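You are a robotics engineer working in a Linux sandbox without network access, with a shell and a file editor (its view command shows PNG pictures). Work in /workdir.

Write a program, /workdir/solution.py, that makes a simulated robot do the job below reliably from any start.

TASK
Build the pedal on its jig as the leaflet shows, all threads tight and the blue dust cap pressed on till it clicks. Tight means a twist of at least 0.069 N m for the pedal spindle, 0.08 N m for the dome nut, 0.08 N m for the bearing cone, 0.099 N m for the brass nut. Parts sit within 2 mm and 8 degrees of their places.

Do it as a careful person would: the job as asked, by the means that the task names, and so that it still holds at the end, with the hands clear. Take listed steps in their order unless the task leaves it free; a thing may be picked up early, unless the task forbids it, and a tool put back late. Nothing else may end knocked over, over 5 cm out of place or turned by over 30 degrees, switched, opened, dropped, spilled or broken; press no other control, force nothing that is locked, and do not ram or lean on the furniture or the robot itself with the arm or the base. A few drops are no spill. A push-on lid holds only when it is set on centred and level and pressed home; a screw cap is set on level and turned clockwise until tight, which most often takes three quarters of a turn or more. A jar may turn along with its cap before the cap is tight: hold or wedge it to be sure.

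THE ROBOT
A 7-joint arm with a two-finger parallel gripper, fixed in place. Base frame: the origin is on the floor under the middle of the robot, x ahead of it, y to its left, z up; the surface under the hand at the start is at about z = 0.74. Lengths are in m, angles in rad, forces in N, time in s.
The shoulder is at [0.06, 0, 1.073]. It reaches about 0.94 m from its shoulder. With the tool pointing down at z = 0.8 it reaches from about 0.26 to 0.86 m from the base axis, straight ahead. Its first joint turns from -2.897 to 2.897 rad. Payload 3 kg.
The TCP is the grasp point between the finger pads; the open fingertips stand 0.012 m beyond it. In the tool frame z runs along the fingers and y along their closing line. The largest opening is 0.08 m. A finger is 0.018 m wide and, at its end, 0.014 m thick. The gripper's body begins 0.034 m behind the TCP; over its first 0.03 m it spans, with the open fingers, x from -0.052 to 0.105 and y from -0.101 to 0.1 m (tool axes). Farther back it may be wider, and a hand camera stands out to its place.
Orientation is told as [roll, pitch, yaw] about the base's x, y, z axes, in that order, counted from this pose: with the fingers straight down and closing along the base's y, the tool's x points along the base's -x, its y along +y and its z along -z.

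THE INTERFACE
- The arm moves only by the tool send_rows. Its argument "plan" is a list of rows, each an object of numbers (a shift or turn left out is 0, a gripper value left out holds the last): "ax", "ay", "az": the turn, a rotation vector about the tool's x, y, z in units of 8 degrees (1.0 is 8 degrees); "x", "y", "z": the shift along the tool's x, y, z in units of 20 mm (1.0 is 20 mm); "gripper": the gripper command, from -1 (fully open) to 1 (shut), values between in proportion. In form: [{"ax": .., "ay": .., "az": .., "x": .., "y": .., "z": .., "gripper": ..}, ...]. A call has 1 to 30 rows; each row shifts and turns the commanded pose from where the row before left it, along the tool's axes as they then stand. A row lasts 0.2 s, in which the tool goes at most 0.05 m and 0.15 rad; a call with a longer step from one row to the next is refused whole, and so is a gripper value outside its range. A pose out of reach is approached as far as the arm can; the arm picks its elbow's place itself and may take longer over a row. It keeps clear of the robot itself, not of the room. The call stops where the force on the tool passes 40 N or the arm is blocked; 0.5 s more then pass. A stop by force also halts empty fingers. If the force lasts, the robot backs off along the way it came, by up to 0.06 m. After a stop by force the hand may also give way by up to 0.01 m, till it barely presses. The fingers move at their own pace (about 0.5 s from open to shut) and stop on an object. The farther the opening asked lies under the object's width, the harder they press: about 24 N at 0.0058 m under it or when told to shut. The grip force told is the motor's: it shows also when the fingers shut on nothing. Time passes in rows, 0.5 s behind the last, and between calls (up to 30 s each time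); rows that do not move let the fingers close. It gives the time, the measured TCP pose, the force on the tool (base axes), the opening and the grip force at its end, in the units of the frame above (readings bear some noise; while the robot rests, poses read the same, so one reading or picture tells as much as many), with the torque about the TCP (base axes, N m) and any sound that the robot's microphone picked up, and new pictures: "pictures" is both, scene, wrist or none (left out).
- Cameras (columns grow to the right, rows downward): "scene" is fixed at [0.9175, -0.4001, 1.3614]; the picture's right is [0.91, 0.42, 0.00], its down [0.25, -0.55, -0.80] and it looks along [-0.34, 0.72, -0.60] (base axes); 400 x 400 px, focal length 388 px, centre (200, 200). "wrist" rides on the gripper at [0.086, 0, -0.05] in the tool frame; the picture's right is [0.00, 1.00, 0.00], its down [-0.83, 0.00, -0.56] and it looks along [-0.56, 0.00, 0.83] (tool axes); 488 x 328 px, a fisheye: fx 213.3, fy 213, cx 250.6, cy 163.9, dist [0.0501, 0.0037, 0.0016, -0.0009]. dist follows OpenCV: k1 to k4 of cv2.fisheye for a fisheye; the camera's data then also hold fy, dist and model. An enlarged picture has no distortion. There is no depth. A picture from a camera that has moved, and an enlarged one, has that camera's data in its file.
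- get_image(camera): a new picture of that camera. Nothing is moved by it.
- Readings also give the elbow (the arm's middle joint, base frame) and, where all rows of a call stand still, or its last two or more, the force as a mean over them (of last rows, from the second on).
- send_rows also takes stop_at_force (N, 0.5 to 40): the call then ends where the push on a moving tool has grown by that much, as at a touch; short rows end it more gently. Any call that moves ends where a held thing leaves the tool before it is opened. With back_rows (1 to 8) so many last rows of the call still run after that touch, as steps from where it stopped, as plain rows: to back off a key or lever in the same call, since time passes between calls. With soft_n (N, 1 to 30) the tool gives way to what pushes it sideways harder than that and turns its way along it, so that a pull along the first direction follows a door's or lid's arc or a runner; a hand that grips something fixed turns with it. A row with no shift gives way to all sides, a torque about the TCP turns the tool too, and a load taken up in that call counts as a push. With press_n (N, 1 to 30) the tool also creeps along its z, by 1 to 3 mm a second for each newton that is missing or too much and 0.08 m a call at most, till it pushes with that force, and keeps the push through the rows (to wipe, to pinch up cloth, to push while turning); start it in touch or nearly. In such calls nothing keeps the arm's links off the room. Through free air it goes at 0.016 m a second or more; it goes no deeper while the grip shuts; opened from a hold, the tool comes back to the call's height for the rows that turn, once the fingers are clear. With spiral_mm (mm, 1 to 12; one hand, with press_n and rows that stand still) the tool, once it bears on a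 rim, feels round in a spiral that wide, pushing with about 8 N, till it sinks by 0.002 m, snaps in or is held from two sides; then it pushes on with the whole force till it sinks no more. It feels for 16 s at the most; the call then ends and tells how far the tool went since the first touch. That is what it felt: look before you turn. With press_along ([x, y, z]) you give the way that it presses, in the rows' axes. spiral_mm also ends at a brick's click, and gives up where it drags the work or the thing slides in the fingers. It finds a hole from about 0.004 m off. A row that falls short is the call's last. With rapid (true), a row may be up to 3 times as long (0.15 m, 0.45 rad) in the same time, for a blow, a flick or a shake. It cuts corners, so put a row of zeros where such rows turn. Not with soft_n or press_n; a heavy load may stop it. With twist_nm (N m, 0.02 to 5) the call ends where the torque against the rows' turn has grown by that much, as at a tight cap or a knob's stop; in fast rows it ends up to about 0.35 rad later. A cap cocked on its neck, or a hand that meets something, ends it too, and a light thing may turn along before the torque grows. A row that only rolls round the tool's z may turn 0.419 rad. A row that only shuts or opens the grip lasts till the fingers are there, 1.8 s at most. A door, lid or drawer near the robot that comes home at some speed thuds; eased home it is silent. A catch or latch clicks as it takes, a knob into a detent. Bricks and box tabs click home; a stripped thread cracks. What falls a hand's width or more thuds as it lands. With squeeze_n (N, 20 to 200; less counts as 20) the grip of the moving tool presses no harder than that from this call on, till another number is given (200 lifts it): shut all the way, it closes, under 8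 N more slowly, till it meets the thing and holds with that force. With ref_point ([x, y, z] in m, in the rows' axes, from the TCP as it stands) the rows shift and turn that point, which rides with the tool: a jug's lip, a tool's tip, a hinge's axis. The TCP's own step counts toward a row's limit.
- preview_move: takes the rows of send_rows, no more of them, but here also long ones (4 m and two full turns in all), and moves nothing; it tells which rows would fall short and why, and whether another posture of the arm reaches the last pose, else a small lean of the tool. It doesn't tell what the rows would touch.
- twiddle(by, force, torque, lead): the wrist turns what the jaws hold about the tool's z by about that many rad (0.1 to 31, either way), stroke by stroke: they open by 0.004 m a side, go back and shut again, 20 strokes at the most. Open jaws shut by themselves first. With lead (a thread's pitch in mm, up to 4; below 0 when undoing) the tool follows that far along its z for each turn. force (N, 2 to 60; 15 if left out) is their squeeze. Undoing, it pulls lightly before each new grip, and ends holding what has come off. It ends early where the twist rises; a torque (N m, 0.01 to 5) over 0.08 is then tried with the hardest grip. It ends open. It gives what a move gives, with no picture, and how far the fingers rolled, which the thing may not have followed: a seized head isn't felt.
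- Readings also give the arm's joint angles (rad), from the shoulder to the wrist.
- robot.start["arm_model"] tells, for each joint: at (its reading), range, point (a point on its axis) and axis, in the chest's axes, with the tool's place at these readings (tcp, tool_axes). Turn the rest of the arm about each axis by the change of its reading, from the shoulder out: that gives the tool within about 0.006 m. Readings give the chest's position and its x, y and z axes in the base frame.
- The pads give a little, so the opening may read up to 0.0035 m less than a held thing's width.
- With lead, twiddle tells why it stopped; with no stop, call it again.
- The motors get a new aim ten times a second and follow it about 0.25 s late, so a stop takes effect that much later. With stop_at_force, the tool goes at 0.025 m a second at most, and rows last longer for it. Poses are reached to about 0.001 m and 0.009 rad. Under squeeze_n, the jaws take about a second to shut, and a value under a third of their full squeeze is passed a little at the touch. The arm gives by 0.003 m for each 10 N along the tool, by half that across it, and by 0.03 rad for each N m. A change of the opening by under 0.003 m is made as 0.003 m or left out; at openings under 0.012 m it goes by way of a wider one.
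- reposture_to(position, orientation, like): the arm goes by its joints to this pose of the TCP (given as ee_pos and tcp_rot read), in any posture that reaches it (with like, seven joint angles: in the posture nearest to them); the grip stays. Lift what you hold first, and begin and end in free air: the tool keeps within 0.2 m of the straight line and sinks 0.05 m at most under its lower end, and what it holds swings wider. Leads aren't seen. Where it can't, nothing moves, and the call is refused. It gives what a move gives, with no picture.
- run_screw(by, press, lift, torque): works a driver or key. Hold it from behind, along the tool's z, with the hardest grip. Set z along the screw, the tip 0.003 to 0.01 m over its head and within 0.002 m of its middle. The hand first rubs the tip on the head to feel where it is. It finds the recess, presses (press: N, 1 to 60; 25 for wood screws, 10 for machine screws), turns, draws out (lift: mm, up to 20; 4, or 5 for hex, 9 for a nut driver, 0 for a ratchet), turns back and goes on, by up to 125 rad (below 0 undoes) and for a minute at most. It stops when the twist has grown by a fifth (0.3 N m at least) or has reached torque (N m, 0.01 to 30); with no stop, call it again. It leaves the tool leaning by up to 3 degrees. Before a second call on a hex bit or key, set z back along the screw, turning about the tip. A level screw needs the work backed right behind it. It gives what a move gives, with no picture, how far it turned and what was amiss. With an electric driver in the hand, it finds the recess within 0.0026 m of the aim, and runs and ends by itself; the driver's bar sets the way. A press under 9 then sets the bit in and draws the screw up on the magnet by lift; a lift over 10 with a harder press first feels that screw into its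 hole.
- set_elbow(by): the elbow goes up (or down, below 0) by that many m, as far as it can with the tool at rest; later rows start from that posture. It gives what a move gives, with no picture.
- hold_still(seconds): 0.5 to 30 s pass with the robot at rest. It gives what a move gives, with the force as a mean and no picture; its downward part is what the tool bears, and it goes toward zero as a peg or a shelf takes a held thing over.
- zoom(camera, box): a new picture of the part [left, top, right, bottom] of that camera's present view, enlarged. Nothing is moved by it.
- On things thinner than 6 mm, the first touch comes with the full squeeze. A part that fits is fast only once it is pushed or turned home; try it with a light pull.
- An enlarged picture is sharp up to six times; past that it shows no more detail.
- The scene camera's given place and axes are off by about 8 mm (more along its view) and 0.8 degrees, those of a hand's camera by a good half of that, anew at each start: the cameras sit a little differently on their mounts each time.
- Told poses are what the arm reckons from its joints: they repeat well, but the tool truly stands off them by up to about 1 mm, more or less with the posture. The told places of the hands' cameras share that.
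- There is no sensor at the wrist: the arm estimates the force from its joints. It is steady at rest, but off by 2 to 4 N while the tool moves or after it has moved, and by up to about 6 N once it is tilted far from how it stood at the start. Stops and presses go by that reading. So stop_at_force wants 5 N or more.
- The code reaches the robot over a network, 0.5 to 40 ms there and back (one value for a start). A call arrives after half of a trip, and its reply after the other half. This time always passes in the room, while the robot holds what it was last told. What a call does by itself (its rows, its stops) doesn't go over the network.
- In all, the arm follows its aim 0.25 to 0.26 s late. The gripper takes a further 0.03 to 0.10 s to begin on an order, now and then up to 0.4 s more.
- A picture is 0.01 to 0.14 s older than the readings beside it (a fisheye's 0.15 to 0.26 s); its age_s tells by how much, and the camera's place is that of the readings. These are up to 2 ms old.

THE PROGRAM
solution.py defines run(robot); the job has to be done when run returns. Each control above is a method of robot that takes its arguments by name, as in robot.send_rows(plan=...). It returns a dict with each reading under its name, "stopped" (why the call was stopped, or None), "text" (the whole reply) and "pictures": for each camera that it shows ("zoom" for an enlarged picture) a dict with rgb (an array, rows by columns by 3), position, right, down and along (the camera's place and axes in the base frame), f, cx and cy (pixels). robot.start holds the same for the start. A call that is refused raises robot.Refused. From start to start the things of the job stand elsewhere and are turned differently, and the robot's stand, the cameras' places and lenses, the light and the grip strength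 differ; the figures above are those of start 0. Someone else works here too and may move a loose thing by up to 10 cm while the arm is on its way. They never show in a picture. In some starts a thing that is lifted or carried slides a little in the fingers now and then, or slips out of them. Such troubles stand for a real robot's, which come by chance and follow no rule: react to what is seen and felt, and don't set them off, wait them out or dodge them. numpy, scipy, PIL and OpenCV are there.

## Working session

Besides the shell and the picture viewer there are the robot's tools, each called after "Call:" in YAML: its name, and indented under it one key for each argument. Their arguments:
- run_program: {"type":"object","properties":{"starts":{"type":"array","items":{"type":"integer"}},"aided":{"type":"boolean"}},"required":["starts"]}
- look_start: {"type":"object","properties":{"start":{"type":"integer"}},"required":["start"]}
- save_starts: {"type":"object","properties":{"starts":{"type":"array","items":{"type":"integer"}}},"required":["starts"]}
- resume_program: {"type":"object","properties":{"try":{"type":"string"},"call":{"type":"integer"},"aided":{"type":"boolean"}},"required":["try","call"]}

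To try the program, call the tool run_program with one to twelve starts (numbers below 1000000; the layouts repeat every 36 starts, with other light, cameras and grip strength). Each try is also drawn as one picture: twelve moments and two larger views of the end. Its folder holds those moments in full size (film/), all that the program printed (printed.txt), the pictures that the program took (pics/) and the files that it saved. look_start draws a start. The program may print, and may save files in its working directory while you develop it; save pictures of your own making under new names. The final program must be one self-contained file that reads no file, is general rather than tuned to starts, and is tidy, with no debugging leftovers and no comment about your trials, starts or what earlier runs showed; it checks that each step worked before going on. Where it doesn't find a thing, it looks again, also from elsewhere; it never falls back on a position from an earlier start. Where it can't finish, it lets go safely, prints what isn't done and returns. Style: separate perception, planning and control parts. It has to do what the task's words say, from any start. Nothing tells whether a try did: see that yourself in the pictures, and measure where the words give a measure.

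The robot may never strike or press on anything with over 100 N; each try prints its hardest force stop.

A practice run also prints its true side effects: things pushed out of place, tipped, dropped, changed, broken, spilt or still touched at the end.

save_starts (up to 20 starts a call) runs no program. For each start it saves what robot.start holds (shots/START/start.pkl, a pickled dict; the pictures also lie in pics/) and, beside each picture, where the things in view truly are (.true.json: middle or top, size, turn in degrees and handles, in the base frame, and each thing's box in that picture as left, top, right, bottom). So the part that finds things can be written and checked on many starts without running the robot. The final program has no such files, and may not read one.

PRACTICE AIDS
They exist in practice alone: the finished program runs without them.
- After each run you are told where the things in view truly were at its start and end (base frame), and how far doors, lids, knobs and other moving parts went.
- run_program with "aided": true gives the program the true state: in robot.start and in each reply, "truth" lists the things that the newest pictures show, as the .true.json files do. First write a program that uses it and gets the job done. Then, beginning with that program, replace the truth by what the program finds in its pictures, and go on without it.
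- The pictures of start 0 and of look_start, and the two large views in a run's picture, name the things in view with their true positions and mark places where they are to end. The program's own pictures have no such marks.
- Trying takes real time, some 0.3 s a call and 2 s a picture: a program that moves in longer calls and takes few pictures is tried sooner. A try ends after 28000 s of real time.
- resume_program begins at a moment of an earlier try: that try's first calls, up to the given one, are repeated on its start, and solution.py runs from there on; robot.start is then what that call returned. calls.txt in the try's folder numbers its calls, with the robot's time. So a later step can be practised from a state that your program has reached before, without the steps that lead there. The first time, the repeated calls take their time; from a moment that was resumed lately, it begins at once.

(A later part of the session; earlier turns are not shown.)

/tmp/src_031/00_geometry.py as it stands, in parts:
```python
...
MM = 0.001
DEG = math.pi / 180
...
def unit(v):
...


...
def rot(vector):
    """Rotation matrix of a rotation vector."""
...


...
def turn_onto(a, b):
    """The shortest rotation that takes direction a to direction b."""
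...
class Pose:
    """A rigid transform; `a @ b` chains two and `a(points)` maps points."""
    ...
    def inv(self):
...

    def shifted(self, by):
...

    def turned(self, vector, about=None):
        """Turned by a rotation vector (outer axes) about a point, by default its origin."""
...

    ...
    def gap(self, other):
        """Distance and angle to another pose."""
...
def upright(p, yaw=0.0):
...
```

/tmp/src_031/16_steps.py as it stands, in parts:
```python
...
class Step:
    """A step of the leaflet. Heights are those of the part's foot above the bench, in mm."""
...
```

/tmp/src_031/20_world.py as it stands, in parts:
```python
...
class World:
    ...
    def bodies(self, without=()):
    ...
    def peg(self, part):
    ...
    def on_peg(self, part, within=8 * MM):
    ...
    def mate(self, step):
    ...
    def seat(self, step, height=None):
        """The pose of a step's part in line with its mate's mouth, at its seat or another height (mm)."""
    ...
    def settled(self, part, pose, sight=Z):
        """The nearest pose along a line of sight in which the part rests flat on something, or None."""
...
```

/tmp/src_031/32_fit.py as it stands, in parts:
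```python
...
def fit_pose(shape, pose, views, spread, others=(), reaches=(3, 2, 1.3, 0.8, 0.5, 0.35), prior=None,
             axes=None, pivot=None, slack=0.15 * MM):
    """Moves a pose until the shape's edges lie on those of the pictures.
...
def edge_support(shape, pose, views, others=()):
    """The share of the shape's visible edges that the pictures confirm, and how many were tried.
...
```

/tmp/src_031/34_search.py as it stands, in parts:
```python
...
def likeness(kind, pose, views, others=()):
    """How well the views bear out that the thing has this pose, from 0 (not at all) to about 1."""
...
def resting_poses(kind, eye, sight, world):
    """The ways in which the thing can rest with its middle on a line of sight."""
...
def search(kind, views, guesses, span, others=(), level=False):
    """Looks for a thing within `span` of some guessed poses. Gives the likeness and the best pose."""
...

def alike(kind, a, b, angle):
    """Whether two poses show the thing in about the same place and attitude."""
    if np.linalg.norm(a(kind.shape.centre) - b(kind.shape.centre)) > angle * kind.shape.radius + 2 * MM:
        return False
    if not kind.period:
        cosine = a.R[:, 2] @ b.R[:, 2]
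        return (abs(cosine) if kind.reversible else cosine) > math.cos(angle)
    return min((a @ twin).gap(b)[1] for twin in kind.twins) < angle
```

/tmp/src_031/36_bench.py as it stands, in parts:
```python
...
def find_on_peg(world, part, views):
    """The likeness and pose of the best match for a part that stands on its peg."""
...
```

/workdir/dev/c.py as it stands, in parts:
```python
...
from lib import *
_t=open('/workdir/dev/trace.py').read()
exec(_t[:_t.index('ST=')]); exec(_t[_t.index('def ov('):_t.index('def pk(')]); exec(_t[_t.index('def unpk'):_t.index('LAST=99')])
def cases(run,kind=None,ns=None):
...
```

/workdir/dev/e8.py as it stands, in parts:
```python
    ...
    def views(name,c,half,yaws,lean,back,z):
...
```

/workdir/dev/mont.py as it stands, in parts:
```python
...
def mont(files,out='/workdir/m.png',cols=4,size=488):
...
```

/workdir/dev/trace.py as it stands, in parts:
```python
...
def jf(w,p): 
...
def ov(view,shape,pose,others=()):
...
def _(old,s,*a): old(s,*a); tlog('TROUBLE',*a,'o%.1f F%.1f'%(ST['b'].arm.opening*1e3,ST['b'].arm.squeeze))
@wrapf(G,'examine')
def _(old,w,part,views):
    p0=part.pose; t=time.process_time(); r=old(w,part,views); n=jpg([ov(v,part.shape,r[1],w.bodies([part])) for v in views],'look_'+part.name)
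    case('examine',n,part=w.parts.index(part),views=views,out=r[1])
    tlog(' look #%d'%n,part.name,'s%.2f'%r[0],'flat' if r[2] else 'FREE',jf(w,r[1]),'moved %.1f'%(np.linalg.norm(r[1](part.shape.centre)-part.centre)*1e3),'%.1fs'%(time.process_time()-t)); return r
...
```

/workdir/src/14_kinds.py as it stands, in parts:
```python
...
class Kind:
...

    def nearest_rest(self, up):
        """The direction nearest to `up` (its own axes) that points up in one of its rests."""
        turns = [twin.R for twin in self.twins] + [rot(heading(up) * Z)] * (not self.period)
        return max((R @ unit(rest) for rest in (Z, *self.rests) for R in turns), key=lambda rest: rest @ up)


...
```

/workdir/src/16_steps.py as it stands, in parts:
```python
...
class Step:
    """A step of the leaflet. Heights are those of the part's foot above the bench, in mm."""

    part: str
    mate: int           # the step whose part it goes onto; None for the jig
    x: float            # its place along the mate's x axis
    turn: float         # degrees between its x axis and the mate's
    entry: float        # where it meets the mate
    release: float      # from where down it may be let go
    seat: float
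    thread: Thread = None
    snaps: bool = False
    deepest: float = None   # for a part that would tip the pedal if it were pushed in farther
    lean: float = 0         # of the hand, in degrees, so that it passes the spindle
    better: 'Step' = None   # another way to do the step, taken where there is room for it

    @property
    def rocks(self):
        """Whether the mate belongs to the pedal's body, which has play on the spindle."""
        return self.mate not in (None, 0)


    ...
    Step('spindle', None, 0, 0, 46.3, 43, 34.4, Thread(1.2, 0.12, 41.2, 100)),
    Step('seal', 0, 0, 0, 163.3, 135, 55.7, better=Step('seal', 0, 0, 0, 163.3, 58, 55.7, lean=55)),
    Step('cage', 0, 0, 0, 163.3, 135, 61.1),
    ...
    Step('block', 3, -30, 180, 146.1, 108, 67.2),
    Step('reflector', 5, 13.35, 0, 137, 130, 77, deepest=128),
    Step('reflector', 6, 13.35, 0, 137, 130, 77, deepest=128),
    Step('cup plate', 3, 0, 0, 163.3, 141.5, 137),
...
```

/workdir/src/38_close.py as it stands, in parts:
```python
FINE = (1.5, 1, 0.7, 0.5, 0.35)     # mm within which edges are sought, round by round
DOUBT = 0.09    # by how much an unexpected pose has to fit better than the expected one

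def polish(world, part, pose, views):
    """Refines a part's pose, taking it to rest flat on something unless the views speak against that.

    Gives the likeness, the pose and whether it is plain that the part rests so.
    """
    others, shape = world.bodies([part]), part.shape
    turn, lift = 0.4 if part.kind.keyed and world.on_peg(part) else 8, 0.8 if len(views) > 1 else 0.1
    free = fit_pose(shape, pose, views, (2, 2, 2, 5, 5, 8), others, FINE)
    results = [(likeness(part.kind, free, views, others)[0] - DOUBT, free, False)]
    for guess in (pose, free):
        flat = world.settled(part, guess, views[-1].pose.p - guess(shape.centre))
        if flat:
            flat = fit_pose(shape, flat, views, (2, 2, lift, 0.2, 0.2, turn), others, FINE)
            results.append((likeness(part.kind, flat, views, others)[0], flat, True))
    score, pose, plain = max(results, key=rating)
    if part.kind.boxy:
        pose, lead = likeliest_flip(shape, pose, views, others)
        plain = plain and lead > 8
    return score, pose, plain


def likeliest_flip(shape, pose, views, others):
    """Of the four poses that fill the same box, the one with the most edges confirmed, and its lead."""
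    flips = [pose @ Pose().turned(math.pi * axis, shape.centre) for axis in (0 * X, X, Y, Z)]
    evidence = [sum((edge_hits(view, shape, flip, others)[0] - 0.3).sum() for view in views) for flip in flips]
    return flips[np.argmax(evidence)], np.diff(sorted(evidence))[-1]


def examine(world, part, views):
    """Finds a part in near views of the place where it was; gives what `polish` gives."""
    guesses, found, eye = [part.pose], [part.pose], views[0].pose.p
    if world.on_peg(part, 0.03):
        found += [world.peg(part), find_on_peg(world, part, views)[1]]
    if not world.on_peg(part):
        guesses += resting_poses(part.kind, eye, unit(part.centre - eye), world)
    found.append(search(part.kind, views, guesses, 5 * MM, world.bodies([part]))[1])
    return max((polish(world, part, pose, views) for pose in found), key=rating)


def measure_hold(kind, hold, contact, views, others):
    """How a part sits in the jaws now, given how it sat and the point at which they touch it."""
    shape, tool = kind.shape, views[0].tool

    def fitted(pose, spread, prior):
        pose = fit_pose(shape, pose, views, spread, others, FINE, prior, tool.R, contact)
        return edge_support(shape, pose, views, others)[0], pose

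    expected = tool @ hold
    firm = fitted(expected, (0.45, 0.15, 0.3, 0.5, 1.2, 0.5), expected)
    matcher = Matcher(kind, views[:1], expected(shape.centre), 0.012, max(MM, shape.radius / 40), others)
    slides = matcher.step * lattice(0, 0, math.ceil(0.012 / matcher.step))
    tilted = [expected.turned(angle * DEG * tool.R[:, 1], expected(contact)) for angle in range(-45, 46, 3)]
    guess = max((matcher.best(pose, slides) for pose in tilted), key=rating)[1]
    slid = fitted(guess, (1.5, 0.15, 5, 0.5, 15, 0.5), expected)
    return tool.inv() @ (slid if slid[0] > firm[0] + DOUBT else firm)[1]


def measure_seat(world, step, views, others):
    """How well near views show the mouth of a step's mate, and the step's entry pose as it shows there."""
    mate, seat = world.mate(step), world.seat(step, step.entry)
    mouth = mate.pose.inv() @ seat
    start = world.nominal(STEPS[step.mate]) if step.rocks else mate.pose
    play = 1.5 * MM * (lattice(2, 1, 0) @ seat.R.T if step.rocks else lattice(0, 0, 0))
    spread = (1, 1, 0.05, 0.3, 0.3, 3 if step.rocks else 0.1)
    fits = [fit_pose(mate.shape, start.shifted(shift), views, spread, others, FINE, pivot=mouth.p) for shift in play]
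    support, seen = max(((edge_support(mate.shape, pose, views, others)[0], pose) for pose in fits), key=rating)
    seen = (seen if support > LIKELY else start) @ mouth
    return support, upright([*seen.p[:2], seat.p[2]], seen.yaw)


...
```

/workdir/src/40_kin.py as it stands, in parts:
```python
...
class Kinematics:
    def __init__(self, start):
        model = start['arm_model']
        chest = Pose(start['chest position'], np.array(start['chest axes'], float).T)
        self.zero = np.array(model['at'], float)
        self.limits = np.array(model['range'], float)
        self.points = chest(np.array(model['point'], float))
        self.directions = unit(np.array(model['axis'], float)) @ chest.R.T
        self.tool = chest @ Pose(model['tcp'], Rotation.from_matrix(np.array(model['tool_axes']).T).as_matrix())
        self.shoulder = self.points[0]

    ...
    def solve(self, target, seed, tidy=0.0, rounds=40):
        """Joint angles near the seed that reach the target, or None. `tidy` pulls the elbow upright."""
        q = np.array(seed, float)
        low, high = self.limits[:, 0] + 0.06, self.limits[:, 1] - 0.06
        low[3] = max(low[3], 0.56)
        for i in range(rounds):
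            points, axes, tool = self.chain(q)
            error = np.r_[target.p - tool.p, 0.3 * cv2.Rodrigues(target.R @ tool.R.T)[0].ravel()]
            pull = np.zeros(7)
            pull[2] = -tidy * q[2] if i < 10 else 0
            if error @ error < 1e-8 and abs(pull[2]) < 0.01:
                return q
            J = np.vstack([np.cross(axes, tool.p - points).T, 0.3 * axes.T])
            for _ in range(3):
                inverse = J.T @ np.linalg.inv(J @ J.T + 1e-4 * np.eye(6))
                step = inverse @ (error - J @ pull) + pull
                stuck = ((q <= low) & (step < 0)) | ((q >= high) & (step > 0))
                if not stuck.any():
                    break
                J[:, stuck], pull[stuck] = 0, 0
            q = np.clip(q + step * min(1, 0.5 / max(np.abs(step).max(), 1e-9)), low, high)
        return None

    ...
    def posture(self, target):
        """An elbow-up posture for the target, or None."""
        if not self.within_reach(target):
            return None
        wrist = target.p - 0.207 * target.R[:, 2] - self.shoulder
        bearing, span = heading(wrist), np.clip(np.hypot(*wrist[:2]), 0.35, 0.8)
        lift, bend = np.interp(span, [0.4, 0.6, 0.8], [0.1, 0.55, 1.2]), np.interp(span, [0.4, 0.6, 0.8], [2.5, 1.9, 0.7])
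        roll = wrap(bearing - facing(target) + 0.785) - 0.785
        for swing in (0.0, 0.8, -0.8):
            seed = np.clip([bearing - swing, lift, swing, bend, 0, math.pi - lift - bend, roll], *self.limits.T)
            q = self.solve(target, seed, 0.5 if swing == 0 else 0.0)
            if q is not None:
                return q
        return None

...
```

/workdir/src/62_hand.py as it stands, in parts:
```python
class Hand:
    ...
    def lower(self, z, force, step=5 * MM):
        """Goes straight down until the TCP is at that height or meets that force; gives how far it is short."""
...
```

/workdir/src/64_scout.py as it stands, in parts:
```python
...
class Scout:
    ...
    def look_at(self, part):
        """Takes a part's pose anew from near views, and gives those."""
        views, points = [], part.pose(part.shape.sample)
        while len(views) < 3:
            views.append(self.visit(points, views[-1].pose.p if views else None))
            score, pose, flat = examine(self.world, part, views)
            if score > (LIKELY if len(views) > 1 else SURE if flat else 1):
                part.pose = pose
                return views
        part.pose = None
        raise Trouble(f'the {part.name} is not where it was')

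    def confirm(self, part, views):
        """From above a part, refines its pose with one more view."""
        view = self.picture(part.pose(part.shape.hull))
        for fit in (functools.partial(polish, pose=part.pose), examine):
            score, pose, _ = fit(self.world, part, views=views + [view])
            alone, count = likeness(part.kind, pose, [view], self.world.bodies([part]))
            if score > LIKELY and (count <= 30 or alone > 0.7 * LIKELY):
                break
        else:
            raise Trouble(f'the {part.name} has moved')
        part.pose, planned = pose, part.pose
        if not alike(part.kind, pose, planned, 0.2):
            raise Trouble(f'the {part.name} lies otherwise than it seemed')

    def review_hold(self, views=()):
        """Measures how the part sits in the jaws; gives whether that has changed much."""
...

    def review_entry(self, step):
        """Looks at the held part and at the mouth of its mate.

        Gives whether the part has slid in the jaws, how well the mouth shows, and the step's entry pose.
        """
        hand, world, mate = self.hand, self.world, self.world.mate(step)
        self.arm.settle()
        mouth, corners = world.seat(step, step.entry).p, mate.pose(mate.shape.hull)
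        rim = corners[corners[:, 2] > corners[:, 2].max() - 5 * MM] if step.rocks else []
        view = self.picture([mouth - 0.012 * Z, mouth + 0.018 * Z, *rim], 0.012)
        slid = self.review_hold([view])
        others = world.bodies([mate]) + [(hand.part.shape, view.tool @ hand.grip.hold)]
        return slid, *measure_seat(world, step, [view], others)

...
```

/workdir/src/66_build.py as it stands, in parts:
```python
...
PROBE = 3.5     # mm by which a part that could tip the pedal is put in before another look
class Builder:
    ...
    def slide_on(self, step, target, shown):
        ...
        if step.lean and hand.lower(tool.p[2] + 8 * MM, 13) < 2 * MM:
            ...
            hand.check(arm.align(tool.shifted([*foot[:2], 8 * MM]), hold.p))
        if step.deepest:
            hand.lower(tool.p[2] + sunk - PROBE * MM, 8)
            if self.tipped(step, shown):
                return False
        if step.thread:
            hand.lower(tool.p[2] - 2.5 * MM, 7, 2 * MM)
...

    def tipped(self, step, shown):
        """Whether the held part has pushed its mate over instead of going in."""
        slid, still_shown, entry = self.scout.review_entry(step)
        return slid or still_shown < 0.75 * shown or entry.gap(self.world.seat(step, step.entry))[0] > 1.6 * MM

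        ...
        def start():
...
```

View /workdir/m.png

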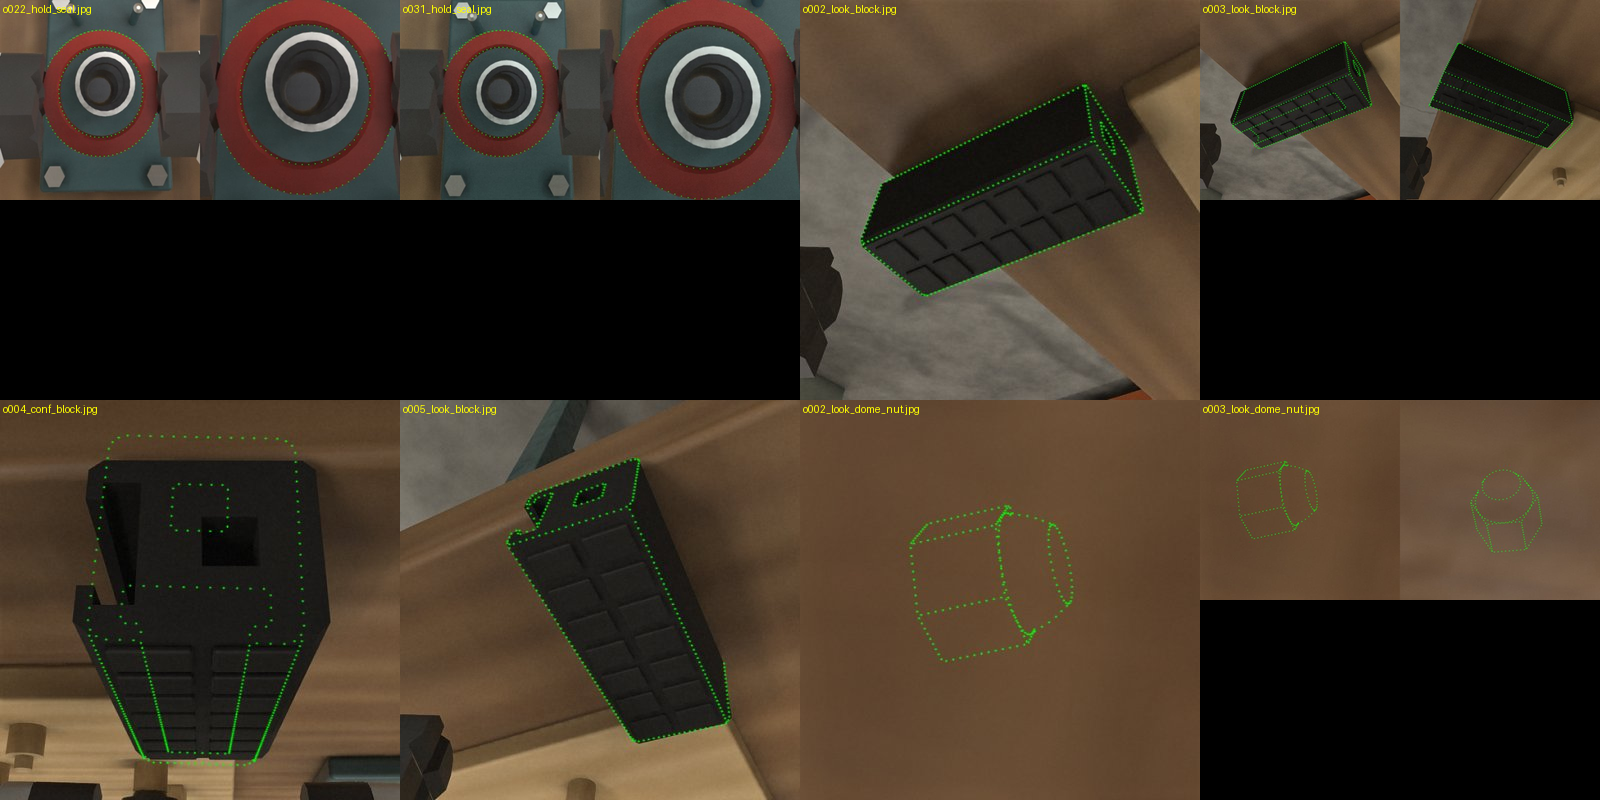

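```bash
cd /workdir
python3 - <<'E'
def sub(f,a,b,n=1):
    s=open(f).read(); assert s.count(a)>=1,(f,a); assert n!=1 or s.count(a)==1,(f,a,s.count(a)); open(f,'w').write(s.replace(a,b))
# twins
f='src/34_search.py'
s=open(f).read(); print(s[s.index('def alike')-1500:]); 
E
grep -n "alike(" src/*.py dev/*.py | cut -c1-150; sed -n 150,240p src/32_fit.py | grep -n "class Eye" ; grep -n "class Eye" -A60 src/*.py | cut -d- -f3- | head -70
```

```text
ye[2]) / sight[2] - R @ shape.centre, R))
    return poses


def search(kind, views, guesses, span, others=(), level=False):
    """Looks for a thing within `span` of some guessed poses. Gives the likeness and the best pose."""
    shape, step = kind.shape, search_step(kind)
    middles = np.array([guess(shape.centre) for guess in guesses])
    matcher = Matcher(kind, views, middles.mean(0), span + np.ptp(middles, axis=0).max() / 2, step,
                      [] if shape.radius > 0.03 else others)
    shifts = step * lattice(*[math.ceil(span / step)] * 2, 0)
    found = sorted((matcher.best(guess, shifts) for guess in guesses), key=lambda item: -item[0])
    distinct = found[:1]
    for score, pose in found:
        if score > 0.75 * found[0][0] and not any(alike(kind, pose, other, 0.35) for _, other in distinct):
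            distinct.append((score, pose))
            if len(distinct) == (2 if level else 5):
                break
    results = []
    for score, pose in distinct:
        _, pose = matcher.climb(score, pose, 1.7 * step / shape.radius, level)
        parts = crops(views, kind, pose)
        spread = (4, 4, 0.1, 0.05, 0.05, 5) if level else (4, 4, 4, 6, 6, 8)
        pose = fit_pose(shape, pose, parts, spread, others, np.array([1.2, 0.9, 0.6, 0.4]) * step / MM + 0.3)
        score, count = likeness(kind, pose, parts, others)
        results.append(((score - 0.25) * count ** 0.5 * (1 + 0.05 * pose.R[2, 2]), score, pose))
    return max(results, key=rating)[1:]


def alike(kind, a, b, angle):
    """Whether two poses show the thing in about the same place and attitude."""
    if np.linalg.norm(a(kind.shape.centre) - b(kind.shape.centre)) > angle * kind.shape.radius + 2 * MM:
        return False
    if not kind.period:
        cosine = a.R[:, 2] @ b.R[:, 2]
        return (abs(cosine) if kind.reversible else cosine) > math.cos(angle)
    return min((a @ twin).gap(b)[1] for twin in kind.twins) < angle


src/34_search.py:124:        if score > 0.75 * found[0][0] and not any(alike(kind, pose, other, 0.35) for _, other in distinct):
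src/34_search.py:139:def alike(kind, a, b, angle):
src/64_scout.py:135:        if not alike(part.kind, pose, planned, 0.2):
20:class Eye:
src/32_fit.py:169:class Eye:
    """Takes calibrated pictures."""

    def __init__(self, robot, arm):
        self.robot, self.arm = robot, arm
        self.calibration = arm.calibration
        picture = (robot.start.get('pictures') or {}).get('wrist')
        self.lens = View(picture or robot.get_image(camera='wrist')['pictures']['wrist'])

    def _wrap(self, picture):
        view = View(picture)
        view.joints, view.opening = self.arm.joints, self.arm.opening
        self.calibration.apply(view)
        return view

    def camera_at(self, tool):
        return tool @ CAMERA_MOUNT @ self.calibration.camera

    def wide(self):
        self.arm.settle()
        return self._wrap(self.robot.get_image(camera='wrist')['pictures']['wrist'])

    def window(self, points, tool):
        """The square of the wide picture that holds the points, or None if they lie outside it."""
        pixels = self.lens.project(np.atleast_2d(points), self.camera_at(tool))
        low, high = np.maximum(pixels.min(0), 0), np.minimum(pixels.max(0), self.lens.size)
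        if (high < low).any():
            return None
        half = np.clip((high - low).max() / 2, 28, 125)
        centre = np.clip((low + high) / 2, half, self.lens.size - half)
        return [float(x) for x in (*(centre - half), *(centre + half))]

    def close(self, points, margin=6 * MM):
        """An enlarged picture of the points and their surroundings, or None if they are out of view."""
        self.arm.settle()
        around = margin * np.vstack([np.eye(3), -np.eye(3)])
        window = self.window((np.atleast_2d(points)[:, None] + around).reshape(-1, 3), self.arm.pose)
        if window is None:
            return None
        view = self._wrap(self.robot.zoom(camera='wrist', box=window)['pictures']['zoom'])
        self.arm.sighted(view.tool)
        return view

    def panorama(self, frame, span, pixel=0.5 * MM):
        """Joins enlarged pictures into one that looks straight down on a rectangle of the bench."""
        wide = self.wide()
        eye, R = wide.pose.p, frame.R * [1, -1, -1]
        size = np.round(np.array(span) / pixel).astype(int)
        centre = size / 2 - ((frame.p - eye) @ R)[:2] / pixel
        total = np.zeros((size[1], size[0], 4), np.float32)
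        view = View(dict(rgb=total[..., :3], position=eye, right=R[:, 0], down=R[:, 1], along=R[:, 2],
                         f=(eye[2] - frame.p[2]) / pixel, cx=centre[0], cy=centre[1]))
        cuts = [steps(length, 0.31) * n for length, n in zip(span, size)]
        for xs, ys in itertools.product(*[zip(cut, cut[1:]) for cut in cuts]):
            corners = np.array(list(itertools.product(xs, ys)))
            tile = self.close(view.on_level(corners, frame.p[2]), 12 * MM)
            if tile is None:
                continue
            probes = np.stack(np.meshgrid(*[np.linspace(10, n - 10, 30) for n in tile.size]), -1)
            seen = wide.project(tile.pose.p + tile.rays(probes))
            gains = sample(wide.rgb, seen).sum(2) / (sample(tile.rgb, probes).sum(2) + 1.0)
```

```bash
cd /workdir; cat > dev/ed.py <<'E'
def sub(f,a,b):
    f='/workdir/'+(f if '/' in f else 'src/'+f+'.py'); s=open(f).read(); assert s.count(a)==1,(f,a,s.count(a)); open(f,'w').write(s.replace(a,b))
def swap(f,start,end,new):
    f='/workdir/'+(f if '/' in f else 'src/'+f+'.py'); s=open(f).read(); assert s.count(start)==1,(f,start,s.count(start)); a=s.index(start); b=s.index(end,a+1) if end else len(s); open(f,'w').write(s[:a]+new+s[b:])
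E
cd dev; python3 - <<'E'
from ed import *
sub('14_kinds','''    def nearest_rest(self, up):''','''    def nearest_twin(self, pose, like):
        """Of the poses that look the same as `pose`, the one nearest to `like`."""
        pose = min((pose @ twin for twin in self.twins), key=lambda twin: twin.gap(like)[1])
        return pose if self.period else Pose(pose.p, turn_onto(like.R[:, 2], pose.R[:, 2]) @ like.R)

    def nearest_rest(self, up):''')
sub('64_scout','''        part.pose, planned = pose, part.pose
''','''        part.pose, planned = part.kind.nearest_twin(pose, part.pose), part.pose
''')
sub('16_steps',"    lean: float = 0 ","    swivel: float = 0       # degrees by which its mate can turn on its own seat\n    lean: float = 0 ")
sub('16_steps',"Step('reflector', 5, 13.35, 0, 137, 130, 77, deepest=128)","Step('reflector', 5, 13.35, 0, 137, 130, 77, deepest=128, swivel=8)")
sub('16_steps',"Step('reflector', 6, 13.35, 0, 137, 130, 77, deepest=128)","Step('reflector', 6, 13.35, 0, 137, 130, 77, deepest=128, swivel=8)")
sub('16_steps',"55.7, lean=55)","55.7, lean=60)")
sub('38_close','''    fits = [fit_pose(mate.shape, start.shifted(shift), views, spread, others, FINE, pivot=mouth.p) for shift in play]
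''','''    starts = [start @ Pose(R=rot(angle * DEG * Z)) for angle in {-step.swivel, 0, step.swivel}]
    fits = [fit_pose(mate.shape, pose.shifted(shift), views, spread, others, FINE, pivot=mouth.p)
            for pose in starts for shift in play]
''')
swap('38_close','def polish(','def likeliest_flip','''def polish(world, part, pose, views):
    """Refines a part's pose, taking it to rest flat on something unless the views speak against that.

    Gives the likeness, the pose and whether it is plain that the part rests so.
    """
    others, shape = world.bodies([part]), part.shape
    turn, lift = 0.4 if part.kind.keyed and world.on_peg(part) else 8, 0.8 if len(views) > 1 else 0.1
    free, lead = fit_pose(shape, pose, views, (2, 2, 2, 5, 5, 8), others, FINE), math.inf
    if part.kind.boxy:
        pose, lead = likeliest_flip(shape, free, views, others)
        free = fit_pose(shape, pose, views, (2, 2, 2, 5, 5, 8), others, FINE)
    results = [(likeness(part.kind, free, views, others)[0] - DOUBT, free, False)]
    for guess in (pose, free):
        flat = world.settled(part, guess, views[-1].pose.p - guess(shape.centre))
        if flat:
            flat = fit_pose(shape, flat, views, (2, 2, lift, 0.2, 0.2, turn), others, FINE)
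            results.append((likeness(part.kind, flat, views, others)[0], flat, lead > 8))
    return max(results, key=rating)


''')
swap('38_close','def examine(','def measure_hold','''def examine(world, part, views, hints=()):
    """Finds a part in near views of the place where it was; gives what `polish` gives."""
    guesses, found, eye = [part.pose], [part.pose, *hints], views[0].pose.p
    if world.on_peg(part, 0.03):
        found += [world.peg(part), find_on_peg(world, part, views)[1]]
    if not world.on_peg(part):
        guesses += resting_poses(part.kind, eye, unit(part.centre - eye), world)
    found.append(search(part.kind, views, guesses, 5 * MM, world.bodies([part]))[1])
    if part.kind.boxy:
        found.append(found[-1].turned(math.pi / 2 * found[-1].R[:, 2], found[-1](part.shape.centre)))
    return max((polish(world, part, pose, views) for pose in found), key=rating)


''')
sub('64_scout','''        views, points = [], part.pose(part.shape.sample)
''','''        views, hints, points = [], [], part.pose(part.shape.sample)
''')
sub('64_scout','''            score, pose, flat = examine(self.world, part, views)
''','''            score, pose, flat = examine(self.world, part, views, hints)
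            hints.append(pose)
''')
sub('64_scout','''    def review_entry(self, step):
        """Looks at the held part and at the mouth of its mate.
''','''    def review_entry(self, step, entered=False):
        """Looks at the mouth of a mate and, unless that hides its foot, at the held part.
''')
sub('64_scout',"        slid = self.review_hold([view])\n","        slid = not entered and self.review_hold([view])\n")
sub('66_build','''        if step.deepest:
            hand.lower(tool.p[2] + sunk - PROBE * MM, 8)
            if self.tipped(step, shown):
                return False
''','''        if step.deepest and (hand.lower(tool.p[2] + sunk - PROBE * MM, 8) > 1.2 * MM or self.tipped(step, shown)):
            return False
''')
sub('66_build','''        slid, still_shown, entry = self.scout.review_entry(step)
        return slid or still_shown < 0.75 * shown or entry.gap(self.world.seat(step, step.entry))[0] > 1.6 * MM''','''        _, still_shown, entry = self.scout.review_entry(step, entered=True)
        return still_shown < 0.7 * shown or entry.gap(self.world.seat(step, step.entry))[0] > 2.5 * MM''')
sub('40_kin','''        self.limits = np.array(model['range'], float)
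''','''        self.low, self.high = (np.array(model['range'], float) + [0.06, -0.06]).T
        self.low[3] = max(self.low[3], 0.56)
''')
sub('40_kin','''        low, high = self.limits[:, 0] + 0.06, self.limits[:, 1] - 0.06
        low[3] = max(low[3], 0.56)
''','''        low, high = np.minimum(self.low, q), np.maximum(self.high, q)
''')
sub('40_kin',"math.pi - lift - bend, roll], *self.limits.T)","math.pi - lift - bend, roll], self.low, self.high)")
sub('dev/trace.py',"def _(old,w,part,views):\n    p0=part.pose; t=time.process_time(); r=old(w,part,views);","def _(old,w,part,views,hints=()):\n    p0=part.pose; t=time.process_time(); r=old(w,part,views,hints);")
E
grep -n "limits" ../src/*.py; cat > q9.py <<'E'
from c import *
for c in cases('032_start77','hold',[92,94,96,98,102,130,132,136,140,154,156,162,164,172]):
    w,step=c['w'],c['step']; v=c['views'][1]; t=time.time()
    others=w.bodies([w.mate(step)])+[(c['part'].shape,v.tool@c['hold'])]
    s,e=measure_seat(w,step,[v],others); print(c['n'],'%.2f'%s,jf(w,e),'%.1fs'%(time.time()-t))
for c in cases('032_start45','examine',[2,3,5,6]):
    t=time.time(); r=examine(c['w'],c['part'],c['views']); print(c['n'],'%.2f'%r[0],r[2],jf(c['w'],r[1]),np.round(r[1].R[2],1),'%.1fs'%(time.time()-t))
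E
python3 q9.py
```

```text
92 0.77 (43.3 -1.8 137.0 y-9.1 t0.0) 1.1s
94 0.71 (42.8 -2.0 137.0 y-9.3 t0.0) 1.1s
96 0.56 (48.0 -2.0 137.0 y-9.0 t0.0) 1.0s
98 0.64 (42.9 -2.3 137.0 y-9.5 t0.0) 1.0s
102 0.72 (41.7 -1.7 137.0 y-1.7 t0.0) 1.1s
130 0.80 (42.6 -2.7 137.0 y-9.5 t0.0) 1.0s
132 0.67 (42.4 -2.5 137.0 y-9.5 t0.0) 1.1s
136 0.66 (42.5 -2.5 137.0 y-9.5 t0.0) 1.2s
140 0.61 (41.7 -2.0 137.0 y0.6 t0.0) 1.2s
154 0.78 (42.6 -2.7 137.0 y-8.9 t0.0) 1.1s
156 0.70 (43.8 -1.9 137.0 y-6.6 t0.0) 1.1s
162 0.77 (-44.0 1.4 137.0 y178.8 t0.0) 0.9s
164 0.83 (-44.4 1.3 137.0 y178.8 t0.0) 0.9s
172 0.53 (-47.2 0.2 137.0 y178.7 t0.0) 1.0s
2 0.71 False (101.4 -232.9 12.1 y176.0 t90.0) [-0.  1.  0.] 0.7s
3 0.63 False (97.4 -231.8 9.0 y158.2 t90.0) [ 1.  0. -0.] 1.4s
5 0.72 False (99.4 -161.9 12.6 y-3.8 t90.1) [-0.  1. -0.] 0.7s
6 0.58 False (95.6 -229.9 12.1 y-19.7 t89.8) [ 1. -0.  0.] 1.3s
```

```bash
cd /workdir/dev; cat > q10.py <<'E'
from c import *
from mont import mont
ims=[]
for c in cases('032_start77','hold',[102,140]):
    w,step=c['w'],c['step']; v=c['views'][1]; m=w.mate(step)
    others=w.bodies([m])+[(c['part'].shape,v.tool@c['hold'])]
    mouth=m.pose.inv()@w.seat(step,step.entry)
    for x,y,a in((42.7,-2.5,-9.4),(41.7,-1.8,-1)):
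        p=w.jig.pose@upright(np.array([x,y,137])*MM,a*DEG)@mouth.inv(); p=fit_pose(m.shape,p,[v],(1,1,.05,.3,.3,3),others,FINE,pivot=mouth.p)
        print(c['n'],edge_support(m.shape,p,[v],others),jf(w,p@mouth)); v2=copy.copy(v); v2.rgb=(255*(v.rgb/255.)**0.5).astype(np.uint8); ims.append(ov(v2,m.shape,p,others))
c=next(cases('032_start45','examine',[3])); c2=next(cases('032_start45','examine',[2])); w=c['w']; part=c['part']
p=fit_pose(part.shape,c2['out'],c['views'],(2,2,2,5,5,8),w.bodies([part]),FINE); print(jf(w,p),likeness(part.kind,p,c['views'],w.bodies([part])),[edge_support(part.shape,p,[v],w.bodies([part])) for v in c['views']])
for q in (p,c['out']):
  for v in c['views']:
    v2=copy.copy(v); v2.rgb=(255*(v.rgb/255.)**0.5).astype(np.uint8); ims.append(ov(v2,part.shape,q,w.bodies([part])))
mont(ims,cols=4,size=480)
E
python3 q10.py; grep -n "def likeness" -A16 ../src/34_search.py; grep -n "def edge_weight" -B22 -A5 ../src/30_view.py
```

```text
102 (np.float64(0.5565401739340372), np.float64(117.0)) (42.7 -2.5 137.0 y-10.0 t0.5)
102 (np.float64(0.7043494802765399), np.float64(114.0)) (41.7 -1.7 137.0 y-1.7 t0.5)
140 (np.float64(0.6142533467353156), np.float64(128.0)) (42.2 -2.7 137.0 y-9.4 t0.7)
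140 (np.float64(0.5867463697480381), np.float64(128.0)) (41.9 -2.1 137.0 y0.6 t0.3)
(100.3 -162.5 11.4 y-3.9 t90.0) (np.float64(0.6041800081019272), np.float64(477.0)) [(np.float64(0.5507404755531397), np.float64(265.0)), (np.float64(0.6091502628719382), np.float64(212.0))]
79:def likeness(kind, pose, views, others=()):
80-    """How well the views bear out that the thing has this pose, from 0 (not at all) to about 1."""
81-    support, count = edge_support(kind.shape, pose, views, others)
82-    core = pose(kind.shape.core)
83-    colours = np.concatenate([view.colour_at(core[~view.hidden(core, others)]) for view in views] + [[]])
84-    share = np.sum(colours == kind.colour) / (np.sum(colours != UNSEEN) + 5)
85-    usual = 0.05 if kind.colour in (METAL, BOARD) else 0.35
86-    in_view = max([np.mean(view.colour_at(core) != UNSEEN) for view in views] + [0])
87-    return support * count / (count + 25) * (0.55 + 0.55 * min(1, share / usual)) * min(1, in_view / 0.6), count
88-
89-
90-def crops(views, kind, pose, margin=0.012):
91-    parts = [view.crop(pose(kind.shape.hull), margin) for view in views]
92-    return [part for part in parts if part is not None]
93-
94-
95-def search_step(kind):
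149-    run = unit(view.project(points + 1e-4 * tangents) - pixels)
150-    return pixels, np.stack([-run[:, 1], run[:, 0]], 1)
151-
152-
153-def find_edges(view, pixels, normals, reach):
154-    """Offset along each normal to the best edge within `reach` pixels, and that edge's strength."""
155-    step = max(0.5, reach / 14)
156-    offsets = np.arange(-round(reach / step) - 3, round(reach / step) + 4) * step
157-    lines = pixels[:, None] + offsets[None, :, None] * normals[:, None]
158-    run = np.stack([normals[:, 1], -normals[:, 0]], 1)[:, None]
159-    profile = sum(sample(view.tone, lines + k * run) for k in (-1.5, 0, 1.5)) / 3
160-    k = 2 if step < 0.8 else 1
161-    slope = np.linalg.norm(profile[:, 2 * k:] - profile[:, :-2 * k], axis=2)
162-    offsets = offsets[k:-k]
163-    mid, left, right = slope[:, 1:-1], slope[:, :-2], slope[:, 2:]
164-    merit = (mid >= left) * (mid > right) * np.sqrt(mid) * np.exp(-0.7 * (offsets[1:-1] / reach) ** 2)
165-    best = (np.arange(len(pixels)), merit.argmax(1))
166-    curve = np.minimum(left[best] - 2 * mid[best] + right[best], -1e-6)
167-    fine = np.clip(0.5 * (left[best] - right[best]) / curve, -0.5, 0.5)
168-    return offsets[1:-1][best[1]] + fine * step, mid[best] * (merit[best] > 0)
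169-
170-
171:def edge_weight(strength):
172-    return np.clip((strength - 0.025) / 0.1, 0, 1)
173-
174-
```

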